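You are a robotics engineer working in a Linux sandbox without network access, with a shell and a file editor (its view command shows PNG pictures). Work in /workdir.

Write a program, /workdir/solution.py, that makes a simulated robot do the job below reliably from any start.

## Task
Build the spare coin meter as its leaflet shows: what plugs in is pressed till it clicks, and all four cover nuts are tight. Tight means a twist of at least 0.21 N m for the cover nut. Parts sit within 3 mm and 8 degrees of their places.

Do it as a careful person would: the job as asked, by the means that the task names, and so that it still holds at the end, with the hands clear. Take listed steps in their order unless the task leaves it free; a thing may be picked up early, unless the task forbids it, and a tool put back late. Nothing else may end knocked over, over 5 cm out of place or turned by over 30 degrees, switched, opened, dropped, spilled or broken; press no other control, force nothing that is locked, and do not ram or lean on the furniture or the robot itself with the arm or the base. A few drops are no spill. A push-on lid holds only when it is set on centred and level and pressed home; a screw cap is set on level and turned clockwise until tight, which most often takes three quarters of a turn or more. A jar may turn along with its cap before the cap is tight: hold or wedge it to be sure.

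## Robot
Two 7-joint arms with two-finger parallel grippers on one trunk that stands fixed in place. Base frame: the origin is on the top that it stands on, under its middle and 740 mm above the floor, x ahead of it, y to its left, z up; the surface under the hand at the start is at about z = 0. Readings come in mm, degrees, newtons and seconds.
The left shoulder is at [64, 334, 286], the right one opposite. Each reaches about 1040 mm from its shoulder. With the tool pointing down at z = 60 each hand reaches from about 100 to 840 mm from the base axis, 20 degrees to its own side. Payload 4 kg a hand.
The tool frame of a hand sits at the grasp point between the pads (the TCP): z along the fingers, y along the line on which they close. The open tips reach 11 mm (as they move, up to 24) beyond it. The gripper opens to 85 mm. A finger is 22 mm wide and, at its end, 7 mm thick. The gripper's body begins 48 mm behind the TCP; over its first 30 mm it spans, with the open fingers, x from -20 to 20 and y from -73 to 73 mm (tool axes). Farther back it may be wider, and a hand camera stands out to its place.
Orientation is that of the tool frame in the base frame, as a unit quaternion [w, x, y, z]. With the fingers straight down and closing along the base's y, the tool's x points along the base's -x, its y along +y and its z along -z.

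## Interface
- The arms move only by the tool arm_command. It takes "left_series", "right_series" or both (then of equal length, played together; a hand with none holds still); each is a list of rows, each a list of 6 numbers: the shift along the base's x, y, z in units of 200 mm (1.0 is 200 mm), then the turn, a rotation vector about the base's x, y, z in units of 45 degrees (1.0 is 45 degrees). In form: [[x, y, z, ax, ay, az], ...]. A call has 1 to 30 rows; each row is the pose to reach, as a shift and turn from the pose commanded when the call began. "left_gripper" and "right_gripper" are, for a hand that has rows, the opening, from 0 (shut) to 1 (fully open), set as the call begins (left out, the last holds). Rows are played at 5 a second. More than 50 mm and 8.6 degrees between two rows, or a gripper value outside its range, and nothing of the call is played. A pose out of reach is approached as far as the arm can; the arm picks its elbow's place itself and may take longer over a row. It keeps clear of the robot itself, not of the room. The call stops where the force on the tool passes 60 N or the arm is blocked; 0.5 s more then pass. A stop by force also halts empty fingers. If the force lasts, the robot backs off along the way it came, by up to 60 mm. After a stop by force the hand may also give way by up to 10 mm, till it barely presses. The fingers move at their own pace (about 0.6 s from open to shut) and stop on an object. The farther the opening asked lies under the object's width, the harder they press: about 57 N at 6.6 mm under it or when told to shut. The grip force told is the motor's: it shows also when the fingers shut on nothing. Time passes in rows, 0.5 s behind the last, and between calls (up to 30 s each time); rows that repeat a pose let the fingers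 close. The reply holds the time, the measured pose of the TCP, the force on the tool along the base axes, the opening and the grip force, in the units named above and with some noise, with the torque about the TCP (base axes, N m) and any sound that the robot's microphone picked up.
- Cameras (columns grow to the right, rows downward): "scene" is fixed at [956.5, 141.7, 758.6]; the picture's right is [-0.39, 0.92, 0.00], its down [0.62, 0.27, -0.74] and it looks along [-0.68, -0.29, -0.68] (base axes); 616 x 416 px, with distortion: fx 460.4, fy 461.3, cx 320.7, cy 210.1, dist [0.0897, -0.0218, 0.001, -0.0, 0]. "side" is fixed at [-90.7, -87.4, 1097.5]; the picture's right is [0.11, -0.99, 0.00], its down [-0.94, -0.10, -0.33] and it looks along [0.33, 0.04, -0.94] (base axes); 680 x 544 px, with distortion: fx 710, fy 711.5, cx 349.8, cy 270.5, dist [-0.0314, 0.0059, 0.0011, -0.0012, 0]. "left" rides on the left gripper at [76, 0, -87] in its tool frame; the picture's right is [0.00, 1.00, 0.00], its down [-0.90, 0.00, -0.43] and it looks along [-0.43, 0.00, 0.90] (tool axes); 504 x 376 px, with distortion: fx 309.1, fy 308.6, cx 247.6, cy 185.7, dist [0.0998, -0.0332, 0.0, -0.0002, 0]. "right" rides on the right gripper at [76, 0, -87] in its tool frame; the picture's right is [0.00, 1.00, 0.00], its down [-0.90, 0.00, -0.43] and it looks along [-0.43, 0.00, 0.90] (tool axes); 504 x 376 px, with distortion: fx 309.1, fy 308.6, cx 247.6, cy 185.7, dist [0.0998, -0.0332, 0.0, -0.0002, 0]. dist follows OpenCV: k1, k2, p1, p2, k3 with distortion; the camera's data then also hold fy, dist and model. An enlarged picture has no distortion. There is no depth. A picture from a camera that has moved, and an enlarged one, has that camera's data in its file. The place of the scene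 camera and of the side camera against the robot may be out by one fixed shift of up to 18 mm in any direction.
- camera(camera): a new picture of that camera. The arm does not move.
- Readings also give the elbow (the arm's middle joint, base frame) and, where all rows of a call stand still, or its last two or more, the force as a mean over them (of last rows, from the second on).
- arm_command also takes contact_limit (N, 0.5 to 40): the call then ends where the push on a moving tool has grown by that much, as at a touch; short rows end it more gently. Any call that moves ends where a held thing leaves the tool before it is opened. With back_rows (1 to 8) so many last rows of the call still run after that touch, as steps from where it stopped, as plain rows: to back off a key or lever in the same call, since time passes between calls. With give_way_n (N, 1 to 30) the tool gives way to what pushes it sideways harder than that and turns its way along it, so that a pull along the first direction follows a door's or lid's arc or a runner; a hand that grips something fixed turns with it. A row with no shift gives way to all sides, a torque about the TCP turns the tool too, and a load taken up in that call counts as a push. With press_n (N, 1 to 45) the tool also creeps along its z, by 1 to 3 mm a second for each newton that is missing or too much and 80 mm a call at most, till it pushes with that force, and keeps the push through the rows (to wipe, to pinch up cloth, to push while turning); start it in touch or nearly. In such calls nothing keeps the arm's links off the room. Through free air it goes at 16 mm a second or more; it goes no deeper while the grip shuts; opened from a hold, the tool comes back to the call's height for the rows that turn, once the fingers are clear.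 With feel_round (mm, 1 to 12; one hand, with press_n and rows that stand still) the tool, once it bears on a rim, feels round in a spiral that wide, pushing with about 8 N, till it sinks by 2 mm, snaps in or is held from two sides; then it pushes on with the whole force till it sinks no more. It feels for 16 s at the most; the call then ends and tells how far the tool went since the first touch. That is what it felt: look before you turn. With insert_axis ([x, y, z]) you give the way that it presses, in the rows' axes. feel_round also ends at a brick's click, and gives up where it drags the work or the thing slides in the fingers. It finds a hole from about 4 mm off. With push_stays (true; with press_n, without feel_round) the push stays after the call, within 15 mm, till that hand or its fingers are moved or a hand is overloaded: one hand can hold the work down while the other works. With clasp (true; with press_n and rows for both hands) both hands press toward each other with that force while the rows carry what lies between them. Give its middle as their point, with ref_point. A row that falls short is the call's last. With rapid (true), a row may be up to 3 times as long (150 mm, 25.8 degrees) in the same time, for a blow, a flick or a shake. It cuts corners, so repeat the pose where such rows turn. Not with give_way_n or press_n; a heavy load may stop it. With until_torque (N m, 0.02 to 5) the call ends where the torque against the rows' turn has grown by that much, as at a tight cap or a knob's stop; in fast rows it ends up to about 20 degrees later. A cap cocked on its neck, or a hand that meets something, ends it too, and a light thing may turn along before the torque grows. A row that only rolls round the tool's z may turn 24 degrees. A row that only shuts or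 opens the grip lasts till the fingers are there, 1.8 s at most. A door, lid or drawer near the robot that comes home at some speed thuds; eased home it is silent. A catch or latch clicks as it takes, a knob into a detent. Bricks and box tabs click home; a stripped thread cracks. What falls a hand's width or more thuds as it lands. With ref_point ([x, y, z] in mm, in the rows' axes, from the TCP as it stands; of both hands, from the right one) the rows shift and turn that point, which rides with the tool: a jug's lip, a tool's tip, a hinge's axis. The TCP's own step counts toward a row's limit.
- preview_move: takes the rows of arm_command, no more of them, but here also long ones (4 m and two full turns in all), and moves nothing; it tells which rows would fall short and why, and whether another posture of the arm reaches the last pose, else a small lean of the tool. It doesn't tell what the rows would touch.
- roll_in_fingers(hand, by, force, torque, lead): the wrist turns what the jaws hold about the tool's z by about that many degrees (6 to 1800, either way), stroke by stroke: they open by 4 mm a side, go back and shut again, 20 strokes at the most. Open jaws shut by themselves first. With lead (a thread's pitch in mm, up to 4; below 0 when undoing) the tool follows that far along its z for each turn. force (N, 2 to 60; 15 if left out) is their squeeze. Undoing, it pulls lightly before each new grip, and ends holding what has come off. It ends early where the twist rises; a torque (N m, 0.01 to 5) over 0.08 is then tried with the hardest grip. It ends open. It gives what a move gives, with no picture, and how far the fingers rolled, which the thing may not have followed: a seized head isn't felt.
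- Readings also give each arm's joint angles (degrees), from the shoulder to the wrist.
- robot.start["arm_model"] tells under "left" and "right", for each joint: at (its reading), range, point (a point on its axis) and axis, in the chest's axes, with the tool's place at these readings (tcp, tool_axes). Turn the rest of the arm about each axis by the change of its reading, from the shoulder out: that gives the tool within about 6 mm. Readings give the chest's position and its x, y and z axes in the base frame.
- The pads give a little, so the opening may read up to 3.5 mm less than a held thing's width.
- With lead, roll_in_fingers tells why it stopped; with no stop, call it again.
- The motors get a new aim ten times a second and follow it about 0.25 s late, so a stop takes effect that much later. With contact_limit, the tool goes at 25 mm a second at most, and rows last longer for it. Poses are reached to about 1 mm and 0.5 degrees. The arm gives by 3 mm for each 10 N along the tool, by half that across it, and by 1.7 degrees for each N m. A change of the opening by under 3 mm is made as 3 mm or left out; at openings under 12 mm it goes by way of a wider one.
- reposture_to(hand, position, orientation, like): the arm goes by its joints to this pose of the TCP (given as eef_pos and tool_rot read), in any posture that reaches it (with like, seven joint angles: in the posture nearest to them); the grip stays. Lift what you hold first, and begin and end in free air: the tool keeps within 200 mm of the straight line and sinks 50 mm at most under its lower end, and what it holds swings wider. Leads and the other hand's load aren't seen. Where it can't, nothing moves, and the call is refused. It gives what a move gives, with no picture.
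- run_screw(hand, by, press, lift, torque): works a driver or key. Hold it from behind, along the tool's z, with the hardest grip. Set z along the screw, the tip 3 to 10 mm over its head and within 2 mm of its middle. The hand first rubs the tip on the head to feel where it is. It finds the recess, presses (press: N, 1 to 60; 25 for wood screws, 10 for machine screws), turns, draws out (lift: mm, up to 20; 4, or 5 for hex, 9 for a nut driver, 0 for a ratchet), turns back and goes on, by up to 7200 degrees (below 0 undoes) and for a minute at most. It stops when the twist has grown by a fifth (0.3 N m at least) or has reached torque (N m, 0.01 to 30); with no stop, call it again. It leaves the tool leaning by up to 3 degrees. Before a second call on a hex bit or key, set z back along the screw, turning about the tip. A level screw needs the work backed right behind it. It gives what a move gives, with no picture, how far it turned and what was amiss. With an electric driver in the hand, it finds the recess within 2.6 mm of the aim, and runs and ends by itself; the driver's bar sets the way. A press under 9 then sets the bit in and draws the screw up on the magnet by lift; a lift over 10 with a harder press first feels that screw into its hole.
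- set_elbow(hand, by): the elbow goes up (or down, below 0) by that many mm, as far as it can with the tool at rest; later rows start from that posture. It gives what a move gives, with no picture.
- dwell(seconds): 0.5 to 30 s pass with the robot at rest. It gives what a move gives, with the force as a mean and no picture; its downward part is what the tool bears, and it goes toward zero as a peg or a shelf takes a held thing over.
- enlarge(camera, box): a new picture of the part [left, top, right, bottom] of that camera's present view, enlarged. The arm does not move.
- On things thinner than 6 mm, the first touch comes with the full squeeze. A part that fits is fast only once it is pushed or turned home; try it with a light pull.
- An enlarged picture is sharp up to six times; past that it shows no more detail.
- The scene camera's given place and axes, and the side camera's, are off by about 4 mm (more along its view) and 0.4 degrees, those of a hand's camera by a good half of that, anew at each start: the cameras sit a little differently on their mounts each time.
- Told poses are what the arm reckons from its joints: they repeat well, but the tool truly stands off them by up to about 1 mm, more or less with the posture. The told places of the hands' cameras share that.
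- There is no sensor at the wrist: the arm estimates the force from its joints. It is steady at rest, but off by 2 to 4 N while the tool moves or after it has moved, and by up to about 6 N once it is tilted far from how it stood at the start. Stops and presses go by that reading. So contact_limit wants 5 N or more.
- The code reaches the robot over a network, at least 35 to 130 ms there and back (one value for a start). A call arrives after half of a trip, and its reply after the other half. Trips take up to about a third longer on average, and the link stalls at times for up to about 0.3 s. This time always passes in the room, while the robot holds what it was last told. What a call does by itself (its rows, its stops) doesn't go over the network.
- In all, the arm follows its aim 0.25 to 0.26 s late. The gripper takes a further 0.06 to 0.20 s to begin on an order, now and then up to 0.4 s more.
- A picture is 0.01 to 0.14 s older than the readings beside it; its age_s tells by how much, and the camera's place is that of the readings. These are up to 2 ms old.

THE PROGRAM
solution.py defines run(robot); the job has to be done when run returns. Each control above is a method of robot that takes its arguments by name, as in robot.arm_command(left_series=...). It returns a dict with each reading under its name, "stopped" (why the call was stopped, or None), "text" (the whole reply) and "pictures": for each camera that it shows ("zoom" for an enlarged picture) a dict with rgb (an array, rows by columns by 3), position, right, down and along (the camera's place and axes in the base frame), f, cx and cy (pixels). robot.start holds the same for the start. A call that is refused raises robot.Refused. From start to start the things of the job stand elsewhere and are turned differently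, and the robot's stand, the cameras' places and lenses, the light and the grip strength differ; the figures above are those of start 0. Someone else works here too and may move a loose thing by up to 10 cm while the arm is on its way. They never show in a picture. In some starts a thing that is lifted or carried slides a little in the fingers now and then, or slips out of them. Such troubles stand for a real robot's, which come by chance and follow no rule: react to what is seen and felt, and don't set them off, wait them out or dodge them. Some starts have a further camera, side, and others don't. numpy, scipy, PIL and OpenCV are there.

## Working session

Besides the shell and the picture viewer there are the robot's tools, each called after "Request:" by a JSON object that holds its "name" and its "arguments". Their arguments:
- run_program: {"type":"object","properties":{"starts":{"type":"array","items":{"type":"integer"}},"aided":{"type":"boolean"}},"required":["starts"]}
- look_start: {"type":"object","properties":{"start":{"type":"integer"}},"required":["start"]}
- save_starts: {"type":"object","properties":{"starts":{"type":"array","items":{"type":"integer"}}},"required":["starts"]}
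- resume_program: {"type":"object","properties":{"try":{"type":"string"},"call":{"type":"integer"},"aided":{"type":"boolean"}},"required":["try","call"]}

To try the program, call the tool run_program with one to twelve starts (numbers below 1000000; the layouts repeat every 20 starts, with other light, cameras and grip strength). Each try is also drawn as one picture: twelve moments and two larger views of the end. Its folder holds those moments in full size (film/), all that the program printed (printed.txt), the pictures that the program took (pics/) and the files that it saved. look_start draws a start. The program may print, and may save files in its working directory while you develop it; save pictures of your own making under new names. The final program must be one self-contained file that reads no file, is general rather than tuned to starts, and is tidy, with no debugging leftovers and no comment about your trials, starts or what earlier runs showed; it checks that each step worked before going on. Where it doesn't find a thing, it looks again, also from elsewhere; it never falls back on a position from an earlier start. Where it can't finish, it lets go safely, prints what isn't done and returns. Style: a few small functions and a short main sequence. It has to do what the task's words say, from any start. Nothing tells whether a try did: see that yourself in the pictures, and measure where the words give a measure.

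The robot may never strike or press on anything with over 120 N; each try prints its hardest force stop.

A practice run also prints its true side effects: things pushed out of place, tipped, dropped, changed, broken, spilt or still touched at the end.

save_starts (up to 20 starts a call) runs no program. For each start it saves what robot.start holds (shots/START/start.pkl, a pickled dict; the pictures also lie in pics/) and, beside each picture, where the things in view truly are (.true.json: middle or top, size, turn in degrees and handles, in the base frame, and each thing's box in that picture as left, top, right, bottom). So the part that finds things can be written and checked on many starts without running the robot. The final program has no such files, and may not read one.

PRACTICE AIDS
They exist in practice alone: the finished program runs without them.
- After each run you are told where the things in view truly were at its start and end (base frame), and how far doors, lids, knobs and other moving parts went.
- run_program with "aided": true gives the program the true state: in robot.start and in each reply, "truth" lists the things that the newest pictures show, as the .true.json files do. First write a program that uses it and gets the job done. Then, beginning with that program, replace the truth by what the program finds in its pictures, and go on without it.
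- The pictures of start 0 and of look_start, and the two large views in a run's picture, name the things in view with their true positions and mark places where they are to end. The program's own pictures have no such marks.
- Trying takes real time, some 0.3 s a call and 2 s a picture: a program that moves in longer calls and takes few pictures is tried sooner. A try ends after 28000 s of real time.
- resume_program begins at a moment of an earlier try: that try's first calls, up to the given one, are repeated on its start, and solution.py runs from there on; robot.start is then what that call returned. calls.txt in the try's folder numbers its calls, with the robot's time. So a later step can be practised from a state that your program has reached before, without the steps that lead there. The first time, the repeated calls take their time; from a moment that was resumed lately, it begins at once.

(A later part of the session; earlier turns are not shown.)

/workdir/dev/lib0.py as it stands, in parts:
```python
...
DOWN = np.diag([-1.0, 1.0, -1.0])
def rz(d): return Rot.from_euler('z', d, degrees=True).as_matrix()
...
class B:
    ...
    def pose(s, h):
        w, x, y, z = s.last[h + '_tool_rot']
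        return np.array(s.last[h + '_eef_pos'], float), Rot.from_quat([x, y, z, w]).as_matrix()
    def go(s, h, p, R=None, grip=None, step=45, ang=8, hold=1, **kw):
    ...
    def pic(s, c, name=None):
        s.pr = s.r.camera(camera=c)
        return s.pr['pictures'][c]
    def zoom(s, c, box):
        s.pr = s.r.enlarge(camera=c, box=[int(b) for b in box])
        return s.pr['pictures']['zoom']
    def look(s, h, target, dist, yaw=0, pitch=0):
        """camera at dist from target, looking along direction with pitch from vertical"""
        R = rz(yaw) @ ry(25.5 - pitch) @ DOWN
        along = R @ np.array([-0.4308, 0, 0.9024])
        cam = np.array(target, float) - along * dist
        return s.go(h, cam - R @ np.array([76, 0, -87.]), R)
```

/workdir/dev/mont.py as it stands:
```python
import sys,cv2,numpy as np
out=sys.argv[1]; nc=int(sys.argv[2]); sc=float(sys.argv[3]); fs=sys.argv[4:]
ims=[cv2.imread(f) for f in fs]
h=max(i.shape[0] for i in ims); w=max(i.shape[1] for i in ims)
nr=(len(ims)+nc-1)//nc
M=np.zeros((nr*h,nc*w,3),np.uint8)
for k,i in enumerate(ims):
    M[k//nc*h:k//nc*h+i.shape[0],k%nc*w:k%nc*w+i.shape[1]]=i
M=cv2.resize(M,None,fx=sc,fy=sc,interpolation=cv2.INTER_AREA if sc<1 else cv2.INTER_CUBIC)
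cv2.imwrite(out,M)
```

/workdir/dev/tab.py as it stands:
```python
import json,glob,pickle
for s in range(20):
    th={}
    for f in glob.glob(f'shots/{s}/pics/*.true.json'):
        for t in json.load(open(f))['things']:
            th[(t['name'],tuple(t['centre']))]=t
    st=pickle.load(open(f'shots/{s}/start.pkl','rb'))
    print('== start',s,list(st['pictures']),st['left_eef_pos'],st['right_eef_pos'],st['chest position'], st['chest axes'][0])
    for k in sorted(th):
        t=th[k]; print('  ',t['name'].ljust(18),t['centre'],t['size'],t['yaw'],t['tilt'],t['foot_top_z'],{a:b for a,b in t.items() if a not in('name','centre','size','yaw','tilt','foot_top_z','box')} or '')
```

View /workdir/dev/m.png

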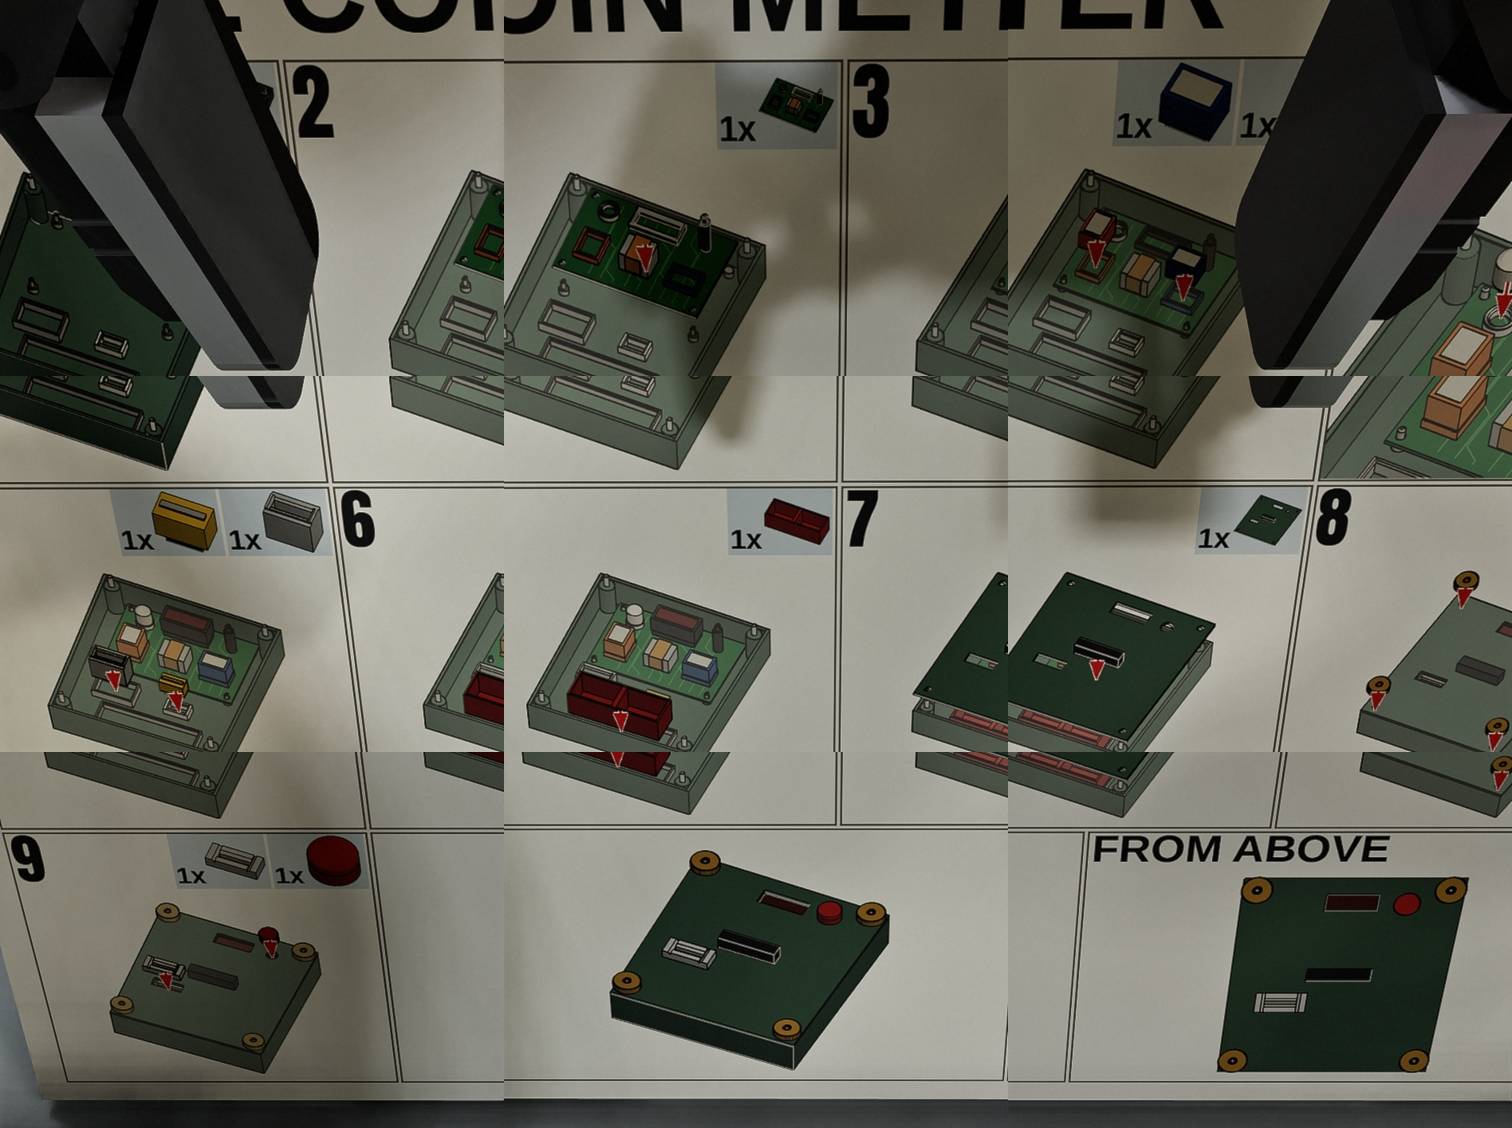

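```bash
cd /workdir; cat >> dev/lib0.py <<'E'
    def proj(s, p, P):
        d = np.atleast_2d(P) - p['position']
        z = d @ p['along']; x = d @ p['right'] / z; y = d @ p['down'] / z
        k = p.get('dist', [0]*5); r2 = x*x + y*y; g = 1 + k[0]*r2 + k[1]*r2*r2
        return np.stack([x*g*p['f'] + p['cx'], y*g*p.get('fy', p['f']) + p['cy']], 1)
    def zoom_at(s, h, P, w, name):
        p, R = s.pose(h)
        cam = dict(position=p + R @ [76, 0, -87.], right=R @ [0, 1, 0.], down=R @ [-0.9024, 0, -0.4308], along=R @ [-0.4308, 0, 0.9024], f=309.1, cx=247.6, cy=185.7, dist=[0.1, -0.033])
        u, v = s.proj(cam, P)[0]
        hh = w * 376 / 504
        z = s.zoom(h, [max(0, u - w / 2), max(0, v - hh / 2), min(504, u + w / 2), min(376, v + hh / 2)])
        cv2.imwrite(name + '.png', z['rgb'][:, :, ::-1])
        return z
E
cat dev/lib0.py > solution.py; cat >> solution.py <<'E'
def run(robot):
    b = B(robot)
    r = b.go('right', [400, -350, 350], DOWN)
    b.look('left', [650, 110, 170], 380, 0, 50)
    p = b.pic('left')
    cv2.imwrite('leaf.png', p['rgb'][::-1, ::-1, ::-1])
    b.look('left', [315, 107, 20], 300, 0, 15)
    p = b.pic('left')
    k=0
    for x in (260, 370):
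        for y in (50, 160):
            b.zoom_at('left', [x, y, 10], 190, f'case{k}'); k+=1
    b.look('left', [353, 360, 20], 300, 0, 20)
    b.zoom_at('left', [353, 360, 20], 330, 'cover')
    b.look('left', [210, 350, 20], 220, 0, 25)
    b.zoom_at('left', [212, 320, 16], 84, 'nut')
    b.look('right', [400, -126, 20], 240, 0, 20)
    b.zoom_at('right', [400, -126, 30], 230, 'board')
    b.zoom_at('right', [400, -90, 30], 130, 'board1')
    b.zoom_at('right', [400, -160, 30], 130, 'board2')
    for n, P in dict(chute=[417,-260,28], token=[300,-106,29], relay=[235,-73,24], timer=[235,-143,24], fuse=[345,-262,18], sensor=[300,-212,23], mouth=[173,-167,18], disp=[161,-277,20]).items():
        b.look('right', P, 230, 0, 25 if P[0] > 200 else 5)
        b.zoom_at('right', P, 200 if n=='token' else 100, n)
E
```

```text
(no output)
```

Request:
{"name": "run_program", "arguments": {"starts": [1]}}

```text
start 1: the program ran to its end; ended at 25 s after 33 calls; force stops 0; side effects: none; picture: runs/005_start1/film.png
truly, at the start (base frame, mm): spare meter case middle [315.0, 107.0, 34.0], turned -92.0 degrees; circuit board middle [399.0, -126.0, 43.0], turned -90.0 degrees; coin chute middle [417.0, -260.0, 28.0], turned -94.0 degrees; token box middle [300.0, -106.0, 29.0], turned -90.0 degrees; meter cover middle [353.0, 360.0, 32.0], turned -90.0 degrees; relay middle [235.0, -73.0, 24.0], turned -90.0 degrees; timer module middle [235.0, -143.0, 24.0], turned -90.0 degrees; display module middle [161.0, -277.0, 20.0], turned -136.0 degrees; meter fuse middle [345.0, -262.0, 18.0], turned -46.0 degrees; coin sensor middle [300.0, -212.0, 23.0], turned -90.0 degrees; cover nut middle [208.0, 384.0, 16.0], turned -103.0 degrees; cover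 nut middle [39.0, 411.0, 7.0], turned 64.0 degrees; cover nut middle [212.0, 320.0, 16.0], turned 177.0 degrees; cover nut middle [193.0, 270.0, 16.0], turned -90.0 degrees; start button cap middle [115.0, -110.0, 8.0], turned 69.0 degrees; coin mouthpiece middle [173.0, -167.0, 18.0], turned 83.0 degrees
truly, at the end (base frame, mm): spare meter case middle [315.0, 107.0, 34.0], turned -92.0 degrees; circuit board middle [399.0, -126.0, 43.0], turned -90.0 degrees; coin chute middle [417.0, -260.0, 28.0], turned -94.0 degrees; token box middle [300.0, -106.0, 29.0], turned -90.0 degrees; meter cover middle [353.0, 360.0, 32.0], turned -90.0 degrees; relay middle [235.0, -73.0, 24.0], turned -90.0 degrees; timer module middle [235.0, -143.0, 24.0], turned -90.0 degrees; display module middle [161.0, -277.0, 20.0], turned -136.0 degrees; meter fuse middle [345.0, -262.0, 18.0], turned -46.0 degrees; coin sensor middle [300.0, -212.0, 23.0], turned -90.0 degrees; cover nut middle [208.0, 384.0, 16.0], turned -103.0 degrees; cover nut middle [39.0, 411.0, 7.0], turned 64.0 degrees; cover nut middle [212.0, 320.0, 16.0], turned 177.0 degrees; cover nut middle [193.0, 270.0, 16.0], turned -90.0 degrees; start button cap middle [115.0, -110.0, 8.0], turned 69.0 degrees; coin mouthpiece middle [173.0, -167.0, 18.0], turned 83.0 degrees
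```

```bash
cd /workdir; ls runs/005_start1 .; cd runs/005_start1; python3 ../../dev/mont.py ../../dev/m.png 3 1 case0.png case1.png cover.png case2.png case3.png nut.png board.png board1.png board2.png;  python3 ../../dev/mont.py ../../dev/m2.png 3 0.9 chute.png token.png relay.png timer.png fuse.png sensor.png mouth.png disp.png leaf.png
```

```text
.:
dev
pics
runs
shots
solution.py
start0

runs/005_start1:
board.png
board1.png
board2.png
calls.txt
case0.png
case1.png
case2.png
case3.png
chute.png
cover.png
disp.png
film
film.png
fuse.png
leaf.png
mouth.png
nut.png
pics
printed.txt
relay.png
sensor.png
solution.py
timer.png
token.png
```

View /workdir/dev/m.png

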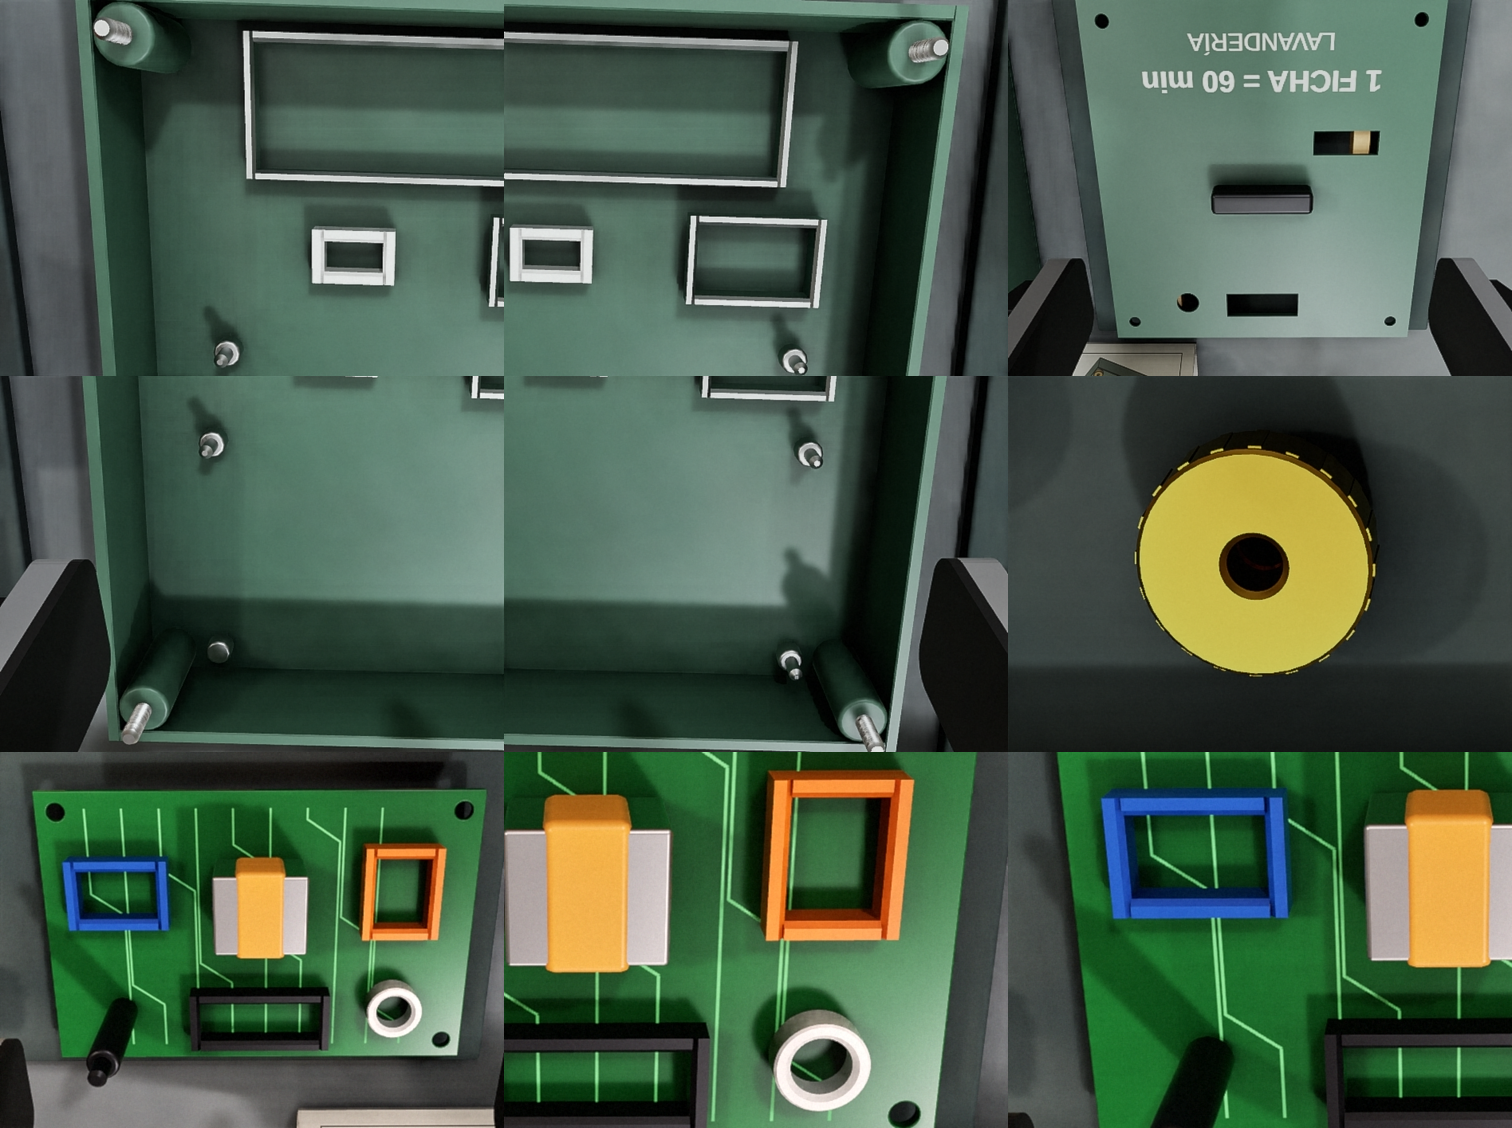

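View /workdir/dev/m2.png

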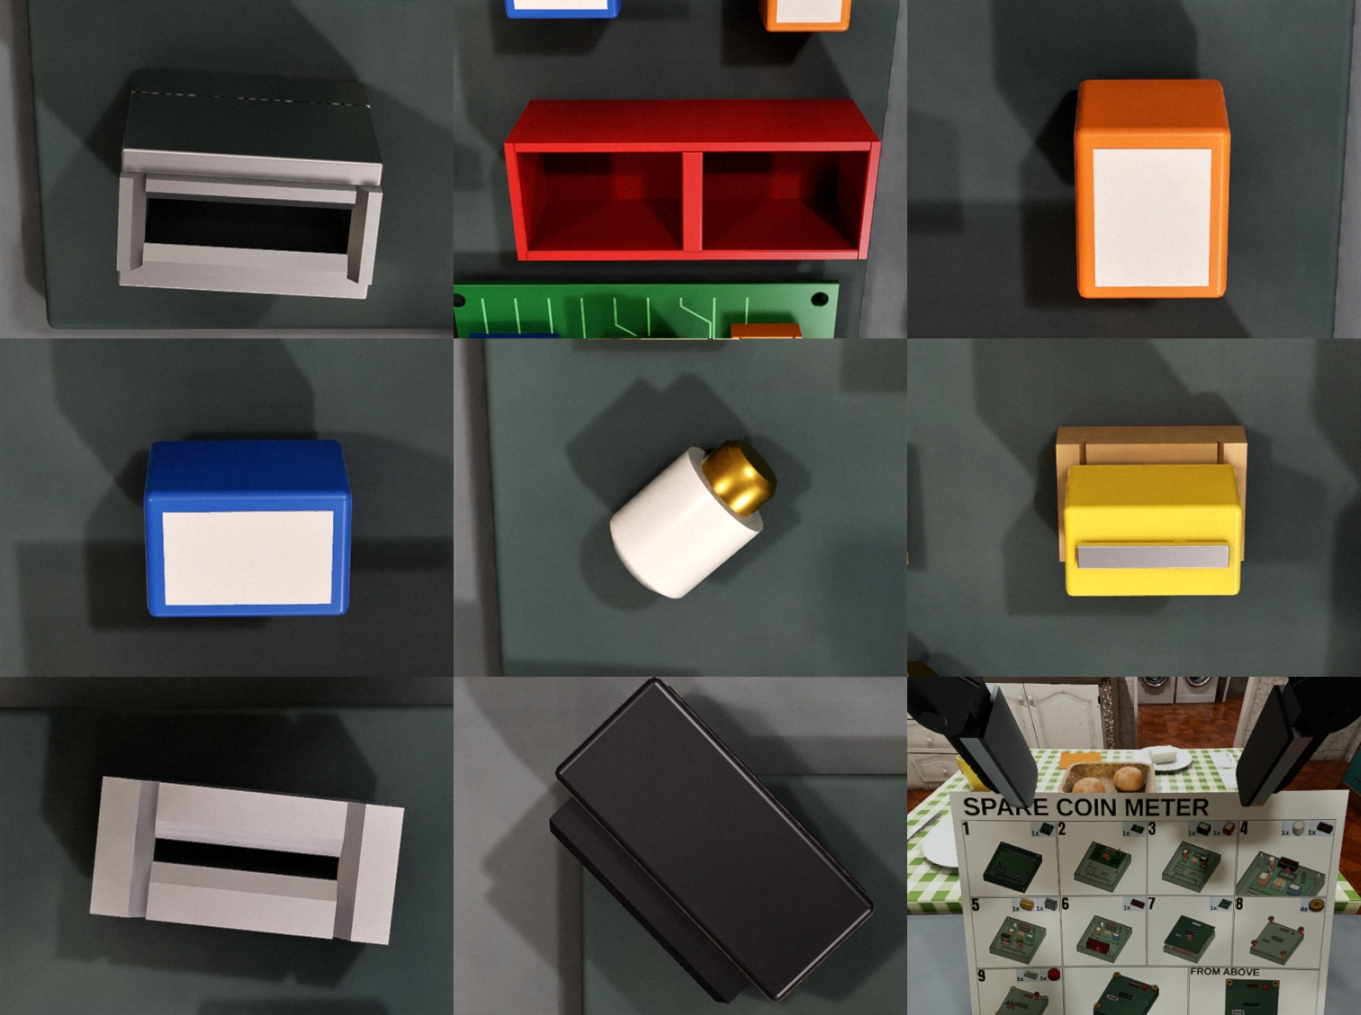

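```bash
cd /workdir; python3 - <<'E'
import cv2,numpy as np
ims=[]
for s in [2,5,7,11,12,13,15,18,19]:
    i=cv2.imread(f'shots/{s}/pics/000_side.png')
    i=cv2.resize(i,(680,544))
    cv2.putText(i,str(s),(10,40),0,1.2,(0,0,255),3)
    ims.append(i[:480])
M=np.vstack([np.hstack(ims[i*3:i*3+3]) for i in range(3)])
cv2.imwrite('dev/m.png',cv2.resize(M,None,fx=.9,fy=.9,interpolation=cv2.INTER_AREA))
E
cat dev/lib0.py > solution.py; cat >> solution.py <<'E'
def run(robot):
    b = B(robot)
    r = b.go('right', [400, -350, 350], DOWN)
    b.look('left', [650, 110, 170], 380, 0, 50)
    for r in range(3):
        for c in range(4):
            u = 503 - (107 + 95*c); v = 375 - (202 + 80*r)
            z = b.zoom('left', [max(0,u-54), max(0,v-42), u+54, v+42])
            cv2.imwrite(f'p{r*4+c:02d}.png', z['rgb'][::-1, ::-1, ::-1])
E
```

```text
(no output)
```

View /workdir/dev/m.png

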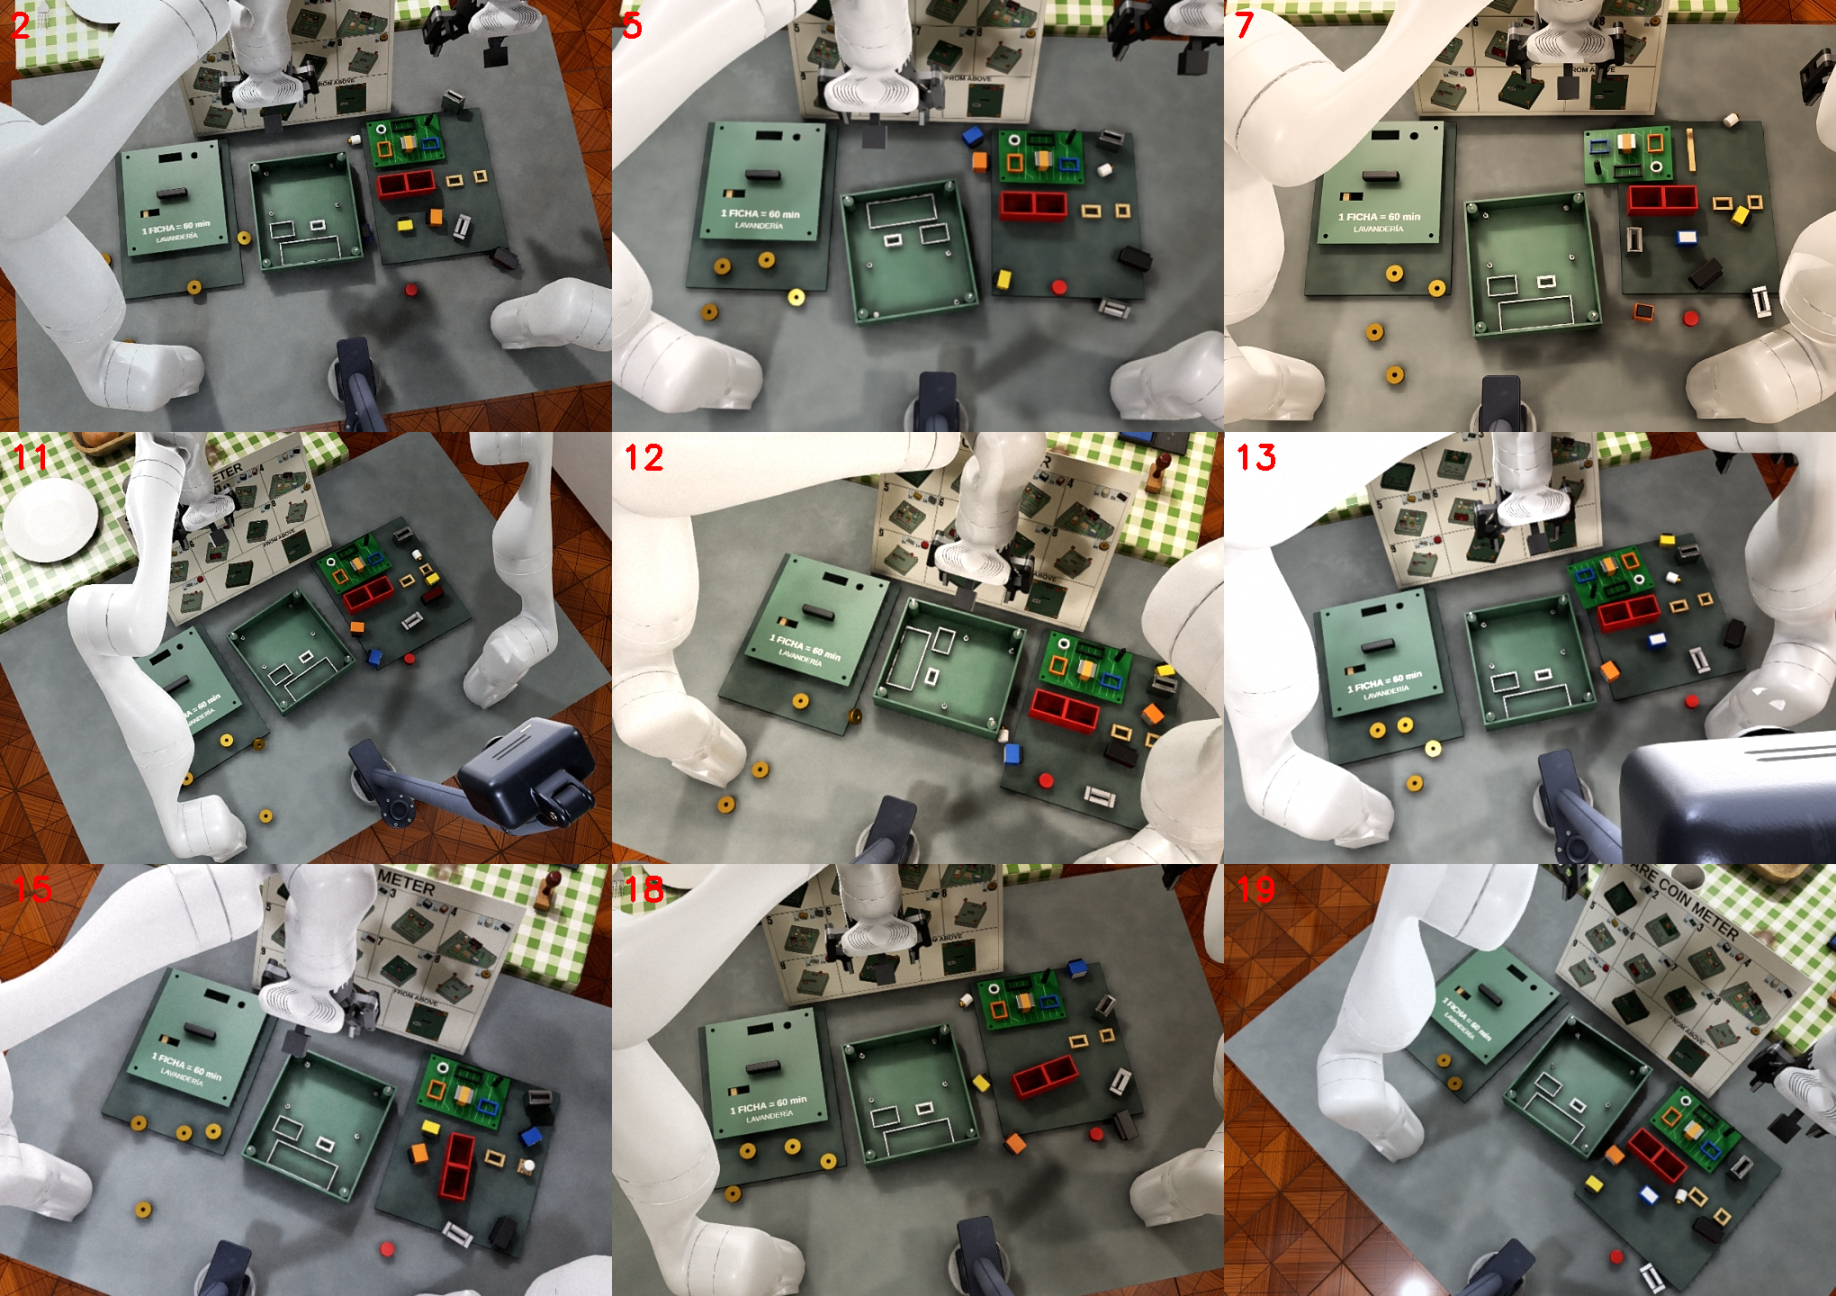

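Request:
{"name": "run_program", "arguments": {"starts": [1]}}

```text
start 1: the program ran to its end; ended at 5 s after 14 calls; force stops 0; side effects: none; picture: runs/006_start1/film.png
truly, at the start (base frame, mm): spare meter case middle [315.0, 107.0, 34.0], turned -92.0 degrees; circuit board middle [399.0, -126.0, 43.0], turned -90.0 degrees; coin chute middle [417.0, -260.0, 28.0], turned -94.0 degrees; token box middle [300.0, -106.0, 29.0], turned -90.0 degrees; meter cover middle [353.0, 360.0, 32.0], turned -90.0 degrees; relay middle [235.0, -73.0, 24.0], turned -90.0 degrees; timer module middle [235.0, -143.0, 24.0], turned -90.0 degrees; display module middle [161.0, -277.0, 20.0], turned -136.0 degrees; meter fuse middle [345.0, -262.0, 18.0], turned -46.0 degrees; coin sensor middle [300.0, -212.0, 23.0], turned -90.0 degrees; cover nut middle [208.0, 384.0, 16.0], turned -103.0 degrees; cover nut middle [39.0, 411.0, 7.0], turned 64.0 degrees; cover nut middle [212.0, 320.0, 16.0], turned 177.0 degrees; cover nut middle [193.0, 270.0, 16.0], turned -90.0 degrees; start button cap middle [115.0, -110.0, 8.0], turned 69.0 degrees; coin mouthpiece middle [173.0, -167.0, 18.0], turned 83.0 degrees
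truly, at the end (base frame, mm): spare meter case middle [315.0, 107.0, 34.0], turned -92.0 degrees; circuit board middle [399.0, -126.0, 43.0], turned -90.0 degrees; coin chute middle [417.0, -260.0, 28.0], turned -94.0 degrees; token box middle [300.0, -106.0, 29.0], turned -90.0 degrees; meter cover middle [353.0, 360.0, 32.0], turned -90.0 degrees; relay middle [235.0, -73.0, 24.0], turned -90.0 degrees; timer module middle [235.0, -143.0, 24.0], turned -90.0 degrees; display module middle [161.0, -277.0, 20.0], turned -136.0 degrees; meter fuse middle [345.0, -262.0, 18.0], turned -46.0 degrees; coin sensor middle [300.0, -212.0, 23.0], turned -90.0 degrees; cover nut middle [208.0, 384.0, 16.0], turned -103.0 degrees; cover nut middle [39.0, 411.0, 7.0], turned 64.0 degrees; cover nut middle [212.0, 320.0, 16.0], turned 177.0 degrees; cover nut middle [193.0, 270.0, 16.0], turned -90.0 degrees; start button cap middle [115.0, -110.0, 8.0], turned 69.0 degrees; coin mouthpiece middle [173.0, -167.0, 18.0], turned 83.0 degrees
```

```bash
cd /workdir/runs/006_start1; python3 - <<'E'
import cv2,numpy as np
ims=[cv2.imread(f'p{k:02d}.png') for k in (0,1,2,3,4,5,6,7,8)]
ims=[cv2.resize(i,(504,376)) for i in ims]
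M=np.vstack([np.hstack(ims[i*3:i*3+3]) for i in range(3)])
M=(255*(M/255.)**0.7).astype(np.uint8)
cv2.imwrite('/workdir/dev/m.png',M)
E
```

```text
(no output)
```

View /workdir/dev/m.png

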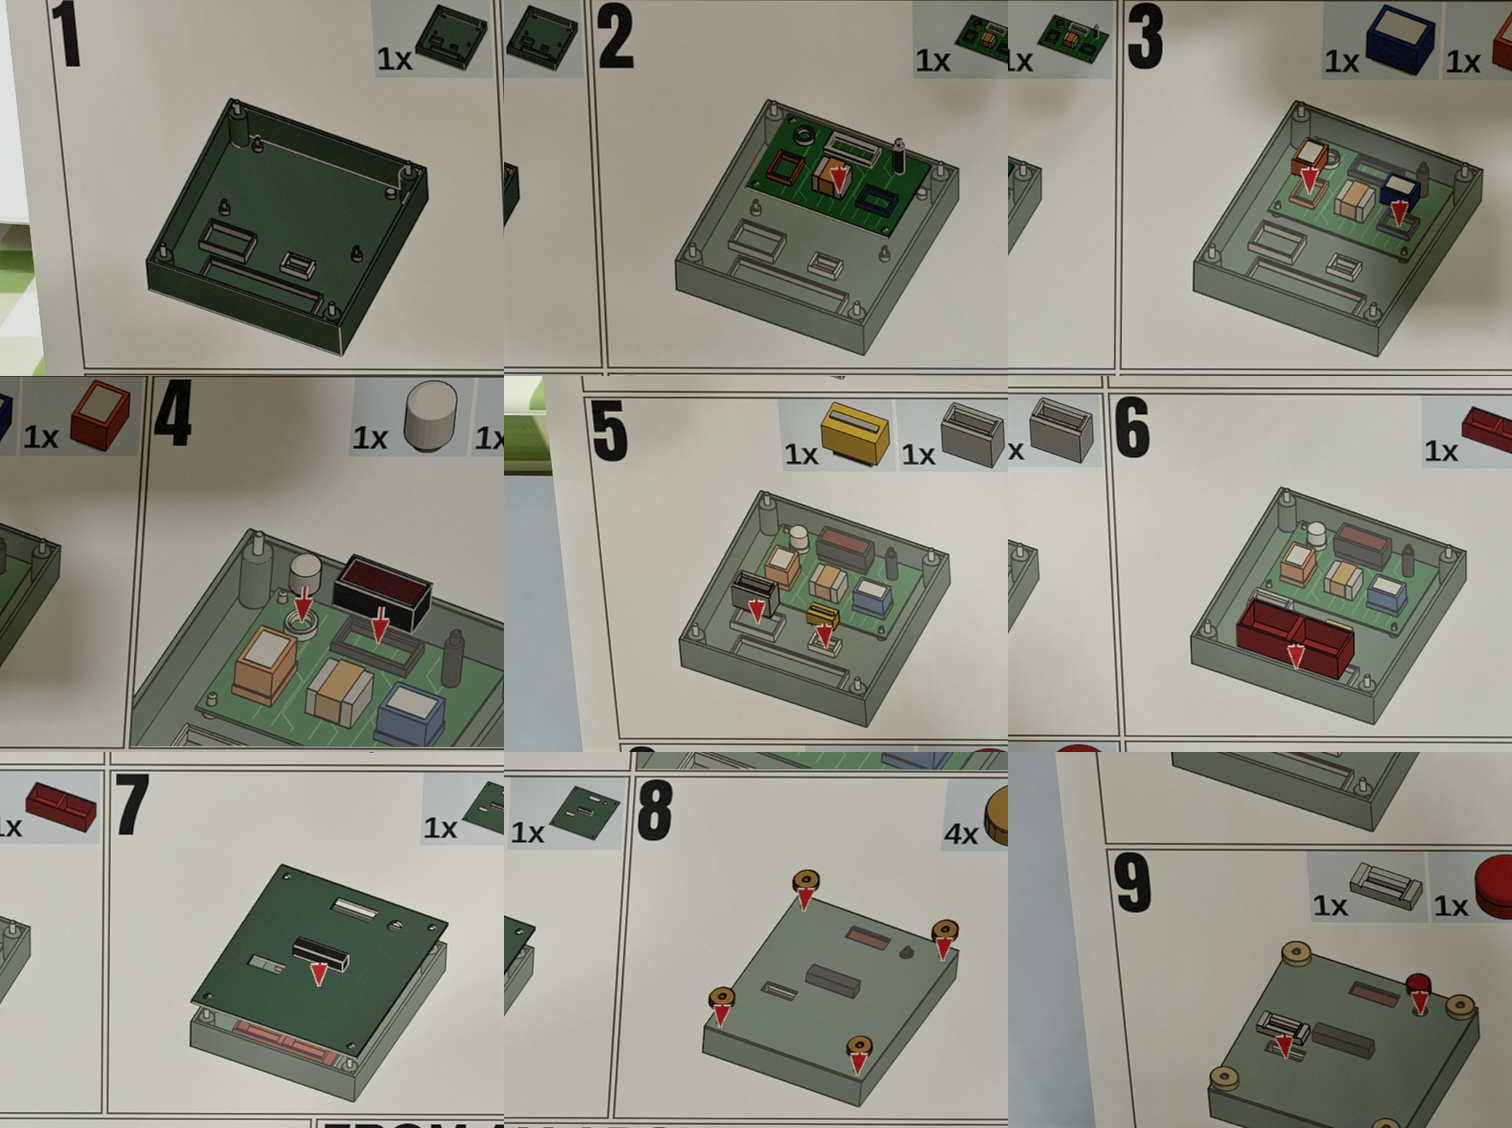

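```bash
cd /workdir
python3 - <<'E'
import pickle,numpy as np
from scipy.spatial.transform import Rotation as Rot
np.set_printoptions(precision=2,suppress=True)
for s in range(0,20,3):
    st=pickle.load(open(f'shots/{s}/start.pkl','rb'))
    for h in ('left','right'):
        p=st['pictures'][h]; w,x,y,z=st[h+'_tool_rot']; R=Rot.from_quat([x,y,z,w]).as_matrix()
        print(s,h,R.T@(p['position']-st[h+'_eef_pos']),R.T@p['along'],p['f'],p['fy'],p['cx'],p['cy'],p['dist'],p['rgb'].shape, st[h+'_joint angles'])
E
pip list 2>/dev/null | head -30; which gcc g++
cat dev/lib0.py > solution.py; cat >> solution.py <<'E'
def run(robot):
    b = B(robot)
    # right hand hangs at a spot, left camera looks at it horizontally from +y
    b.go('left', [330, 330, 330], rz(-90) @ DOWN)
    b.go('right', [300, -150, 250], DOWN)
    b.look('left', [290, -150, 310], 480, -90, 90)
    print(b.last['text'])
    out = {}
    for yaw in (0, 90):
        for g in ((85, 60, 45, 30, 15, 0) if yaw else (85, 0)):
            b.go('right', [300, -150, 250], rz(yaw) @ DOWN, grip=g, hold=5)
            z = b.zoom_at('left', [300, -150, 305], 170, f'g{yaw}_{g}')
            out[yaw, g] = (z, b.pose('right'), b.last['right_width'])
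            print(yaw, g, b.last['right_width'], b.last['right_grasp_force'], b.pose('right')[0])
    pickle.dump(out, open('grip.pkl', 'wb'))
    r = robot.preview_move(right_series=[[-0.5, -0.5, -0.5, 0, 0, 0], [-1.0, -0.7, -1.1, 0, 0, 0]])
    print({k: v for k, v in r.items()})
    r = robot.preview_move(right_series=[[0, 0, 0, 0, 0, 4], [0, 0, 0, 0, 0, 7]])
    print({k: v for k, v in r.items()})
    r = robot.preview_move(right_series=[[0, 0, -0.2, 0, 0, 0]])
    print({k: v for k, v in r.items()})
E
```

```text
0 left [ 75.8   0.7 -86.6] [-0.43  0.    0.9 ] 309.1 308.6 247.6 185.7 [ 0.1  -0.03  0.   -0.    0.  ] (376, 504, 3) [45.2, 24.4, -3.5, 84.9, 1.6, 70.8, 131.0]
0 right [ 76.5   0.5 -86.1] [-0.43 -0.    0.9 ] 309.1 308.6 247.6 185.7 [ 0.1  -0.03  0.   -0.    0.  ] (376, 504, 3) [-3.1, 20.9, 41.3, 79.7, -13.7, 84.4, -136.2]
3 left [ 75.4   0.8 -86.6] [-0.43 -0.    0.9 ] 309.1 308.6 247.6 185.7 [ 0.1  -0.03  0.   -0.    0.  ] (376, 504, 3) [-28.1, 45.0, -72.1, 80.8, 42.6, 84.1, 137.3]
3 right [ 75.97   0.85 -85.85] [-0.43 -0.    0.9 ] 309.1 308.6 247.6 185.7 [ 0.1  -0.03  0.   -0.    0.  ] (376, 504, 3) [-0.3, 19.8, -36.9, 87.9, 12.0, 76.4, 142.2]
6 left [ 75.33  -0.35 -86.75] [-0.43 -0.    0.9 ] 309.1 308.6 247.6 185.7 [ 0.1  -0.03  0.   -0.    0.  ] (376, 504, 3) [-34.0, 28.3, -61.5, 94.8, 25.9, 72.5, 147.3]
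6 right [ 74.7   0.1 -86.4] [-0.43 -0.    0.9 ] 309.1 308.6 247.6 185.7 [ 0.1  -0.03  0.   -0.    0.  ] (376, 504, 3) [-4.3, 19.4, -40.4, 89.6, 12.8, 75.7, 142.4]
9 left [ 75.5    0.15 -86.6 ] [-0.43 -0.    0.9 ] 309.1 308.6 247.6 185.7 [ 0.1  -0.03  0.   -0.    0.  ] (376, 504, 3) [52.9, 23.0, 6.8, 69.6, -2.7, 87.6, 133.4]
9 right [ 75.4   0.7 -86.3] [-0.43 -0.    0.9 ] 309.1 308.6 247.6 185.7 [ 0.1  -0.03  0.   -0.    0.  ] (376, 504, 3) [-4.2, 27.0, 40.6, 76.2, -17.3, 83.0, -136.2]
12 left [ 74.9   0.4 -86.1] [-0.43 -0.    0.9 ] 309.1 308.6 247.6 185.7 [ 0.1  -0.03  0.   -0.    0.  ] (376, 504, 3) [45.4, 24.7, -3.5, 85.2, 1.5, 70.1, 130.9]
12 right [ 75.54   1.01 -85.4 ] [-0.43 -0.    0.9 ] 309.1 308.6 247.6 185.7 [ 0.1  -0.03  0.   -0.    0.  ] (376, 504, 3) [54.3, 17.8, 96.9, 95.0, -17.5, 87.4, -136.2]
15 left [ 76.     0.42 -86.7 ] [-0.43  0.    0.9 ] 309.1 308.6 247.6 185.7 [ 0.1  -0.03  0.   -0.    0.  ] (376, 504, 3) [52.8, 23.0, 6.5, 69.7, -2.5, 87.5, 133.4]
15 right [ 76.3    0.23 -86.  ] [-0.43  0.    0.9 ] 309.1 308.6 247.6 185.7 [ 0.1  -0.03  0.   -0.    0.  ] (376, 504, 3) [-34.7, 22.5, 9.3, 85.2, -3.7, 72.5, -135.6]
18 left [ 75.77   0.75 -86.35] [-0.43 -0.    0.9 ] 309.1 308.6 247.6 185.7 [ 0.1  -0.03  0.   -0.    0.  ] (376, 504, 3) [17.2, 26.8, -24.3, 84.7, 11.2, 70.9, 137.1]
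18 right [ 76.2   0.3 -86.2] [-0.43 -0.    0.9 ] 309.1 308.6 247.6 185.7 [ 0.1  -0.03  0.   -0.    0.  ] (376, 504, 3) [41.8, 24.5, 75.8, 88.8, -23.8, 85.2, -145.2]which: no gcc in (/usr/local/sbin:/usr/local/bin:/usr/sbin:/usr/bin:/sbin:/bin)
which: no g++ in (/usr/local/sbin:/usr/local/bin:/usr/sbin:/usr/bin:/sbin:/bin)
```

Request:
{"name": "run_program", "arguments": {"starts": [1]}}

```text
start 1: the program ran to its end; ended at 25 s after 22 calls; force stops 0; side effects: none; picture: runs/007_start1/film.png
truly, at the start (base frame, mm): spare meter case middle [315.0, 107.0, 34.0], turned -92.0 degrees; circuit board middle [399.0, -126.0, 43.0], turned -90.0 degrees; coin chute middle [417.0, -260.0, 28.0], turned -94.0 degrees; token box middle [300.0, -106.0, 29.0], turned -90.0 degrees; meter cover middle [353.0, 360.0, 32.0], turned -90.0 degrees; relay middle [235.0, -73.0, 24.0], turned -90.0 degrees; timer module middle [235.0, -143.0, 24.0], turned -90.0 degrees; display module middle [161.0, -277.0, 20.0], turned -136.0 degrees; meter fuse middle [345.0, -262.0, 18.0], turned -46.0 degrees; coin sensor middle [300.0, -212.0, 23.0], turned -90.0 degrees; cover nut middle [208.0, 384.0, 16.0], turned -103.0 degrees; cover nut middle [39.0, 411.0, 7.0], turned 64.0 degrees; cover nut middle [212.0, 320.0, 16.0], turned 177.0 degrees; cover nut middle [193.0, 270.0, 16.0], turned -90.0 degrees; start button cap middle [115.0, -110.0, 8.0], turned 69.0 degrees; coin mouthpiece middle [173.0, -167.0, 18.0], turned 83.0 degrees
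truly, at the end (base frame, mm): spare meter case middle [315.0, 107.0, 34.0], turned -92.0 degrees; circuit board middle [399.0, -126.0, 43.0], turned -90.0 degrees; coin chute middle [417.0, -260.0, 28.0], turned -94.0 degrees; token box middle [300.0, -106.0, 29.0], turned -90.0 degrees; meter cover middle [353.0, 360.0, 32.0], turned -90.0 degrees; relay middle [235.0, -73.0, 24.0], turned -90.0 degrees; timer module middle [235.0, -143.0, 24.0], turned -90.0 degrees; display module middle [161.0, -277.0, 20.0], turned -136.0 degrees; meter fuse middle [345.0, -262.0, 18.0], turned -46.0 degrees; coin sensor middle [300.0, -212.0, 23.0], turned -90.0 degrees; cover nut middle [208.0, 384.0, 16.0], turned -103.0 degrees; cover nut middle [39.0, 411.0, 7.0], turned 64.0 degrees; cover nut middle [212.0, 320.0, 16.0], turned 177.0 degrees; cover nut middle [193.0, 270.0, 16.0], turned -90.0 degrees; start button cap middle [115.0, -110.0, 8.0], turned 69.0 degrees; coin mouthpiece middle [173.0, -167.0, 18.0], turned 83.0 degrees
time_s: 7.6
left_eef_pos: [289.8, 218.7, 340.9]
left_tool_rot: [0.378, 0.597, 0.598, -0.379]
left_contact_force: [2.5, -0.8, 0.0]
left_moment: [-0.1, 0.38, -0.09]
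left_width: 85.3
left_grasp_force: 0.0
left_joint angles: [-48.6, 102.1, -160.4, 126.6, 48.9, 85.4, 175.4]
left_elbow: [319.1, 650.1, 200.0]
right_eef_pos: [299.7, -150.4, 250.1]
right_tool_rot: [0.001, 0.0, 1.0, 0.0]
right_contact_force: [1.8, 0.7, 1.9]
right_moment: [-0.09, 0.12, -0.09]
right_width: 85.3
right_grasp_force: 0.1
right_joint angles: [-28.2, 13.9, -76.0, 113.4, 15.0, 64.0, 125.9]
right_elbow: [138.9, -384.1, 695.8]
left joints allow a turn about the tool's z of: [10.0, -360.0]
chest position: [-0.1, -0.0, 285.9]
chest axes: [[1.0, 0.0, 0.0], [0.0, 1.0, 0.0], [0.0, 0.0, 1.0]]
0 85 85.3 0.0 [ 300.8 -149.9  250. ]
0 0 0.0 36.0 [ 299.8 -149.8  250. ]
90 85 84.8 0.1 [ 300.3 -150.1  249.4]
90 60 60.1 0.1 [ 299.4 -149.9  250.2]
90 45 44.7 0.1 [ 300.4 -149.4  250. ]
90 30 30.0 0.1 [ 299.5 -150.8  250.2]
90 15 14.7 0.1 [ 300.4 -149.5  250.3]
90 0 0.0 37.2 [ 299.8 -150.2  249.2]
{'stopped': None, 'text': 'right hand would fall short: row 2 (row 2: joint 4 at its end (1 is at the shoulder); short by 161.0 mm and 0.0 degrees; no clear posture reaches the last pose from here)', 'right hand would fall short': 'row 2 (row 2: joint 4 at its end (1 is at the shoulder); short by 161.0 mm and 0.0 degrees; no clear posture reaches the last pose from here)', 'pictures': {}}
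{'stopped': None, 'text': 'right hand would fall short: row 1, 2 (row 1: joint 6, 7 at its end (1 is at the shoulder); short by 1.0 mm and 150.0 degrees; another posture of the arm reaches the last pose)', 'right hand would fall short': 'row 1, 2 (row 1: joint 6, 7 at its end (1 is at the shoulder); short by 1.0 mm and 150.0 degrees; another posture of the arm reaches the last pose)', 'pictures': {}}
{'stopped': None, 'text': 'every row is in reach', 'every row is in reach': '', 'pictures': {}}
```

```bash
cd /workdir; cat > dev/grip.py <<'E'
import pickle,cv2,numpy as np
o=pickle.load(open('runs/007_start1/grip.pkl','rb'))
ims=[]
for k in [(0,85),(0,0),(90,85),(90,45),(90,30),(90,0)]:
    z,(p,R),w=o[k]
    # rectify to plane through tool axis, facing the camera
    ax = R[:,0] if k[0]==0 else R[:,1]
    off = 0
    s=2.5
    U,V=np.meshgrid(np.arange(-120,120,1/s),np.arange(-160,40,1/s))
    P=p+U[...,None]*ax+V[...,None]*R[:,2]
    d=P-z['position']; zz=d@z['along']
    im=cv2.remap(z['rgb'],(d@z['right']/zz*z['f']+z['cx']).astype('f4'),(d@z['down']/zz*z['f']+z['cy']).astype('f4'),cv2.INTER_CUBIC)
    im=(255*(im/255.)**0.6).astype(np.uint8)[:,:,::-1].copy()
    for u in range(-120,120,20): cv2.line(im,(int((u+120)*s),0),(int((u+120)*s),500),(0,0,255) if u==0 else (0,255,255),1); cv2.putText(im,str(u),(int((u+120)*s),12),0,.4,(255,0,0))
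    for v in range(-160,40,20): cv2.line(im,(0,int((v+160)*s)),(600,int((v+160)*s)),(0,0,255) if v==0 else (0,255,255),1); cv2.putText(im,str(v),(0,int((v+160)*s)),0,.4,(255,0,0))
    ims.append(im)
cv2.imwrite('dev/m.png',np.vstack([np.hstack(ims[:3]),np.hstack(ims[3:])]))
E
python3 dev/grip.py
```

```text
(no output)
```

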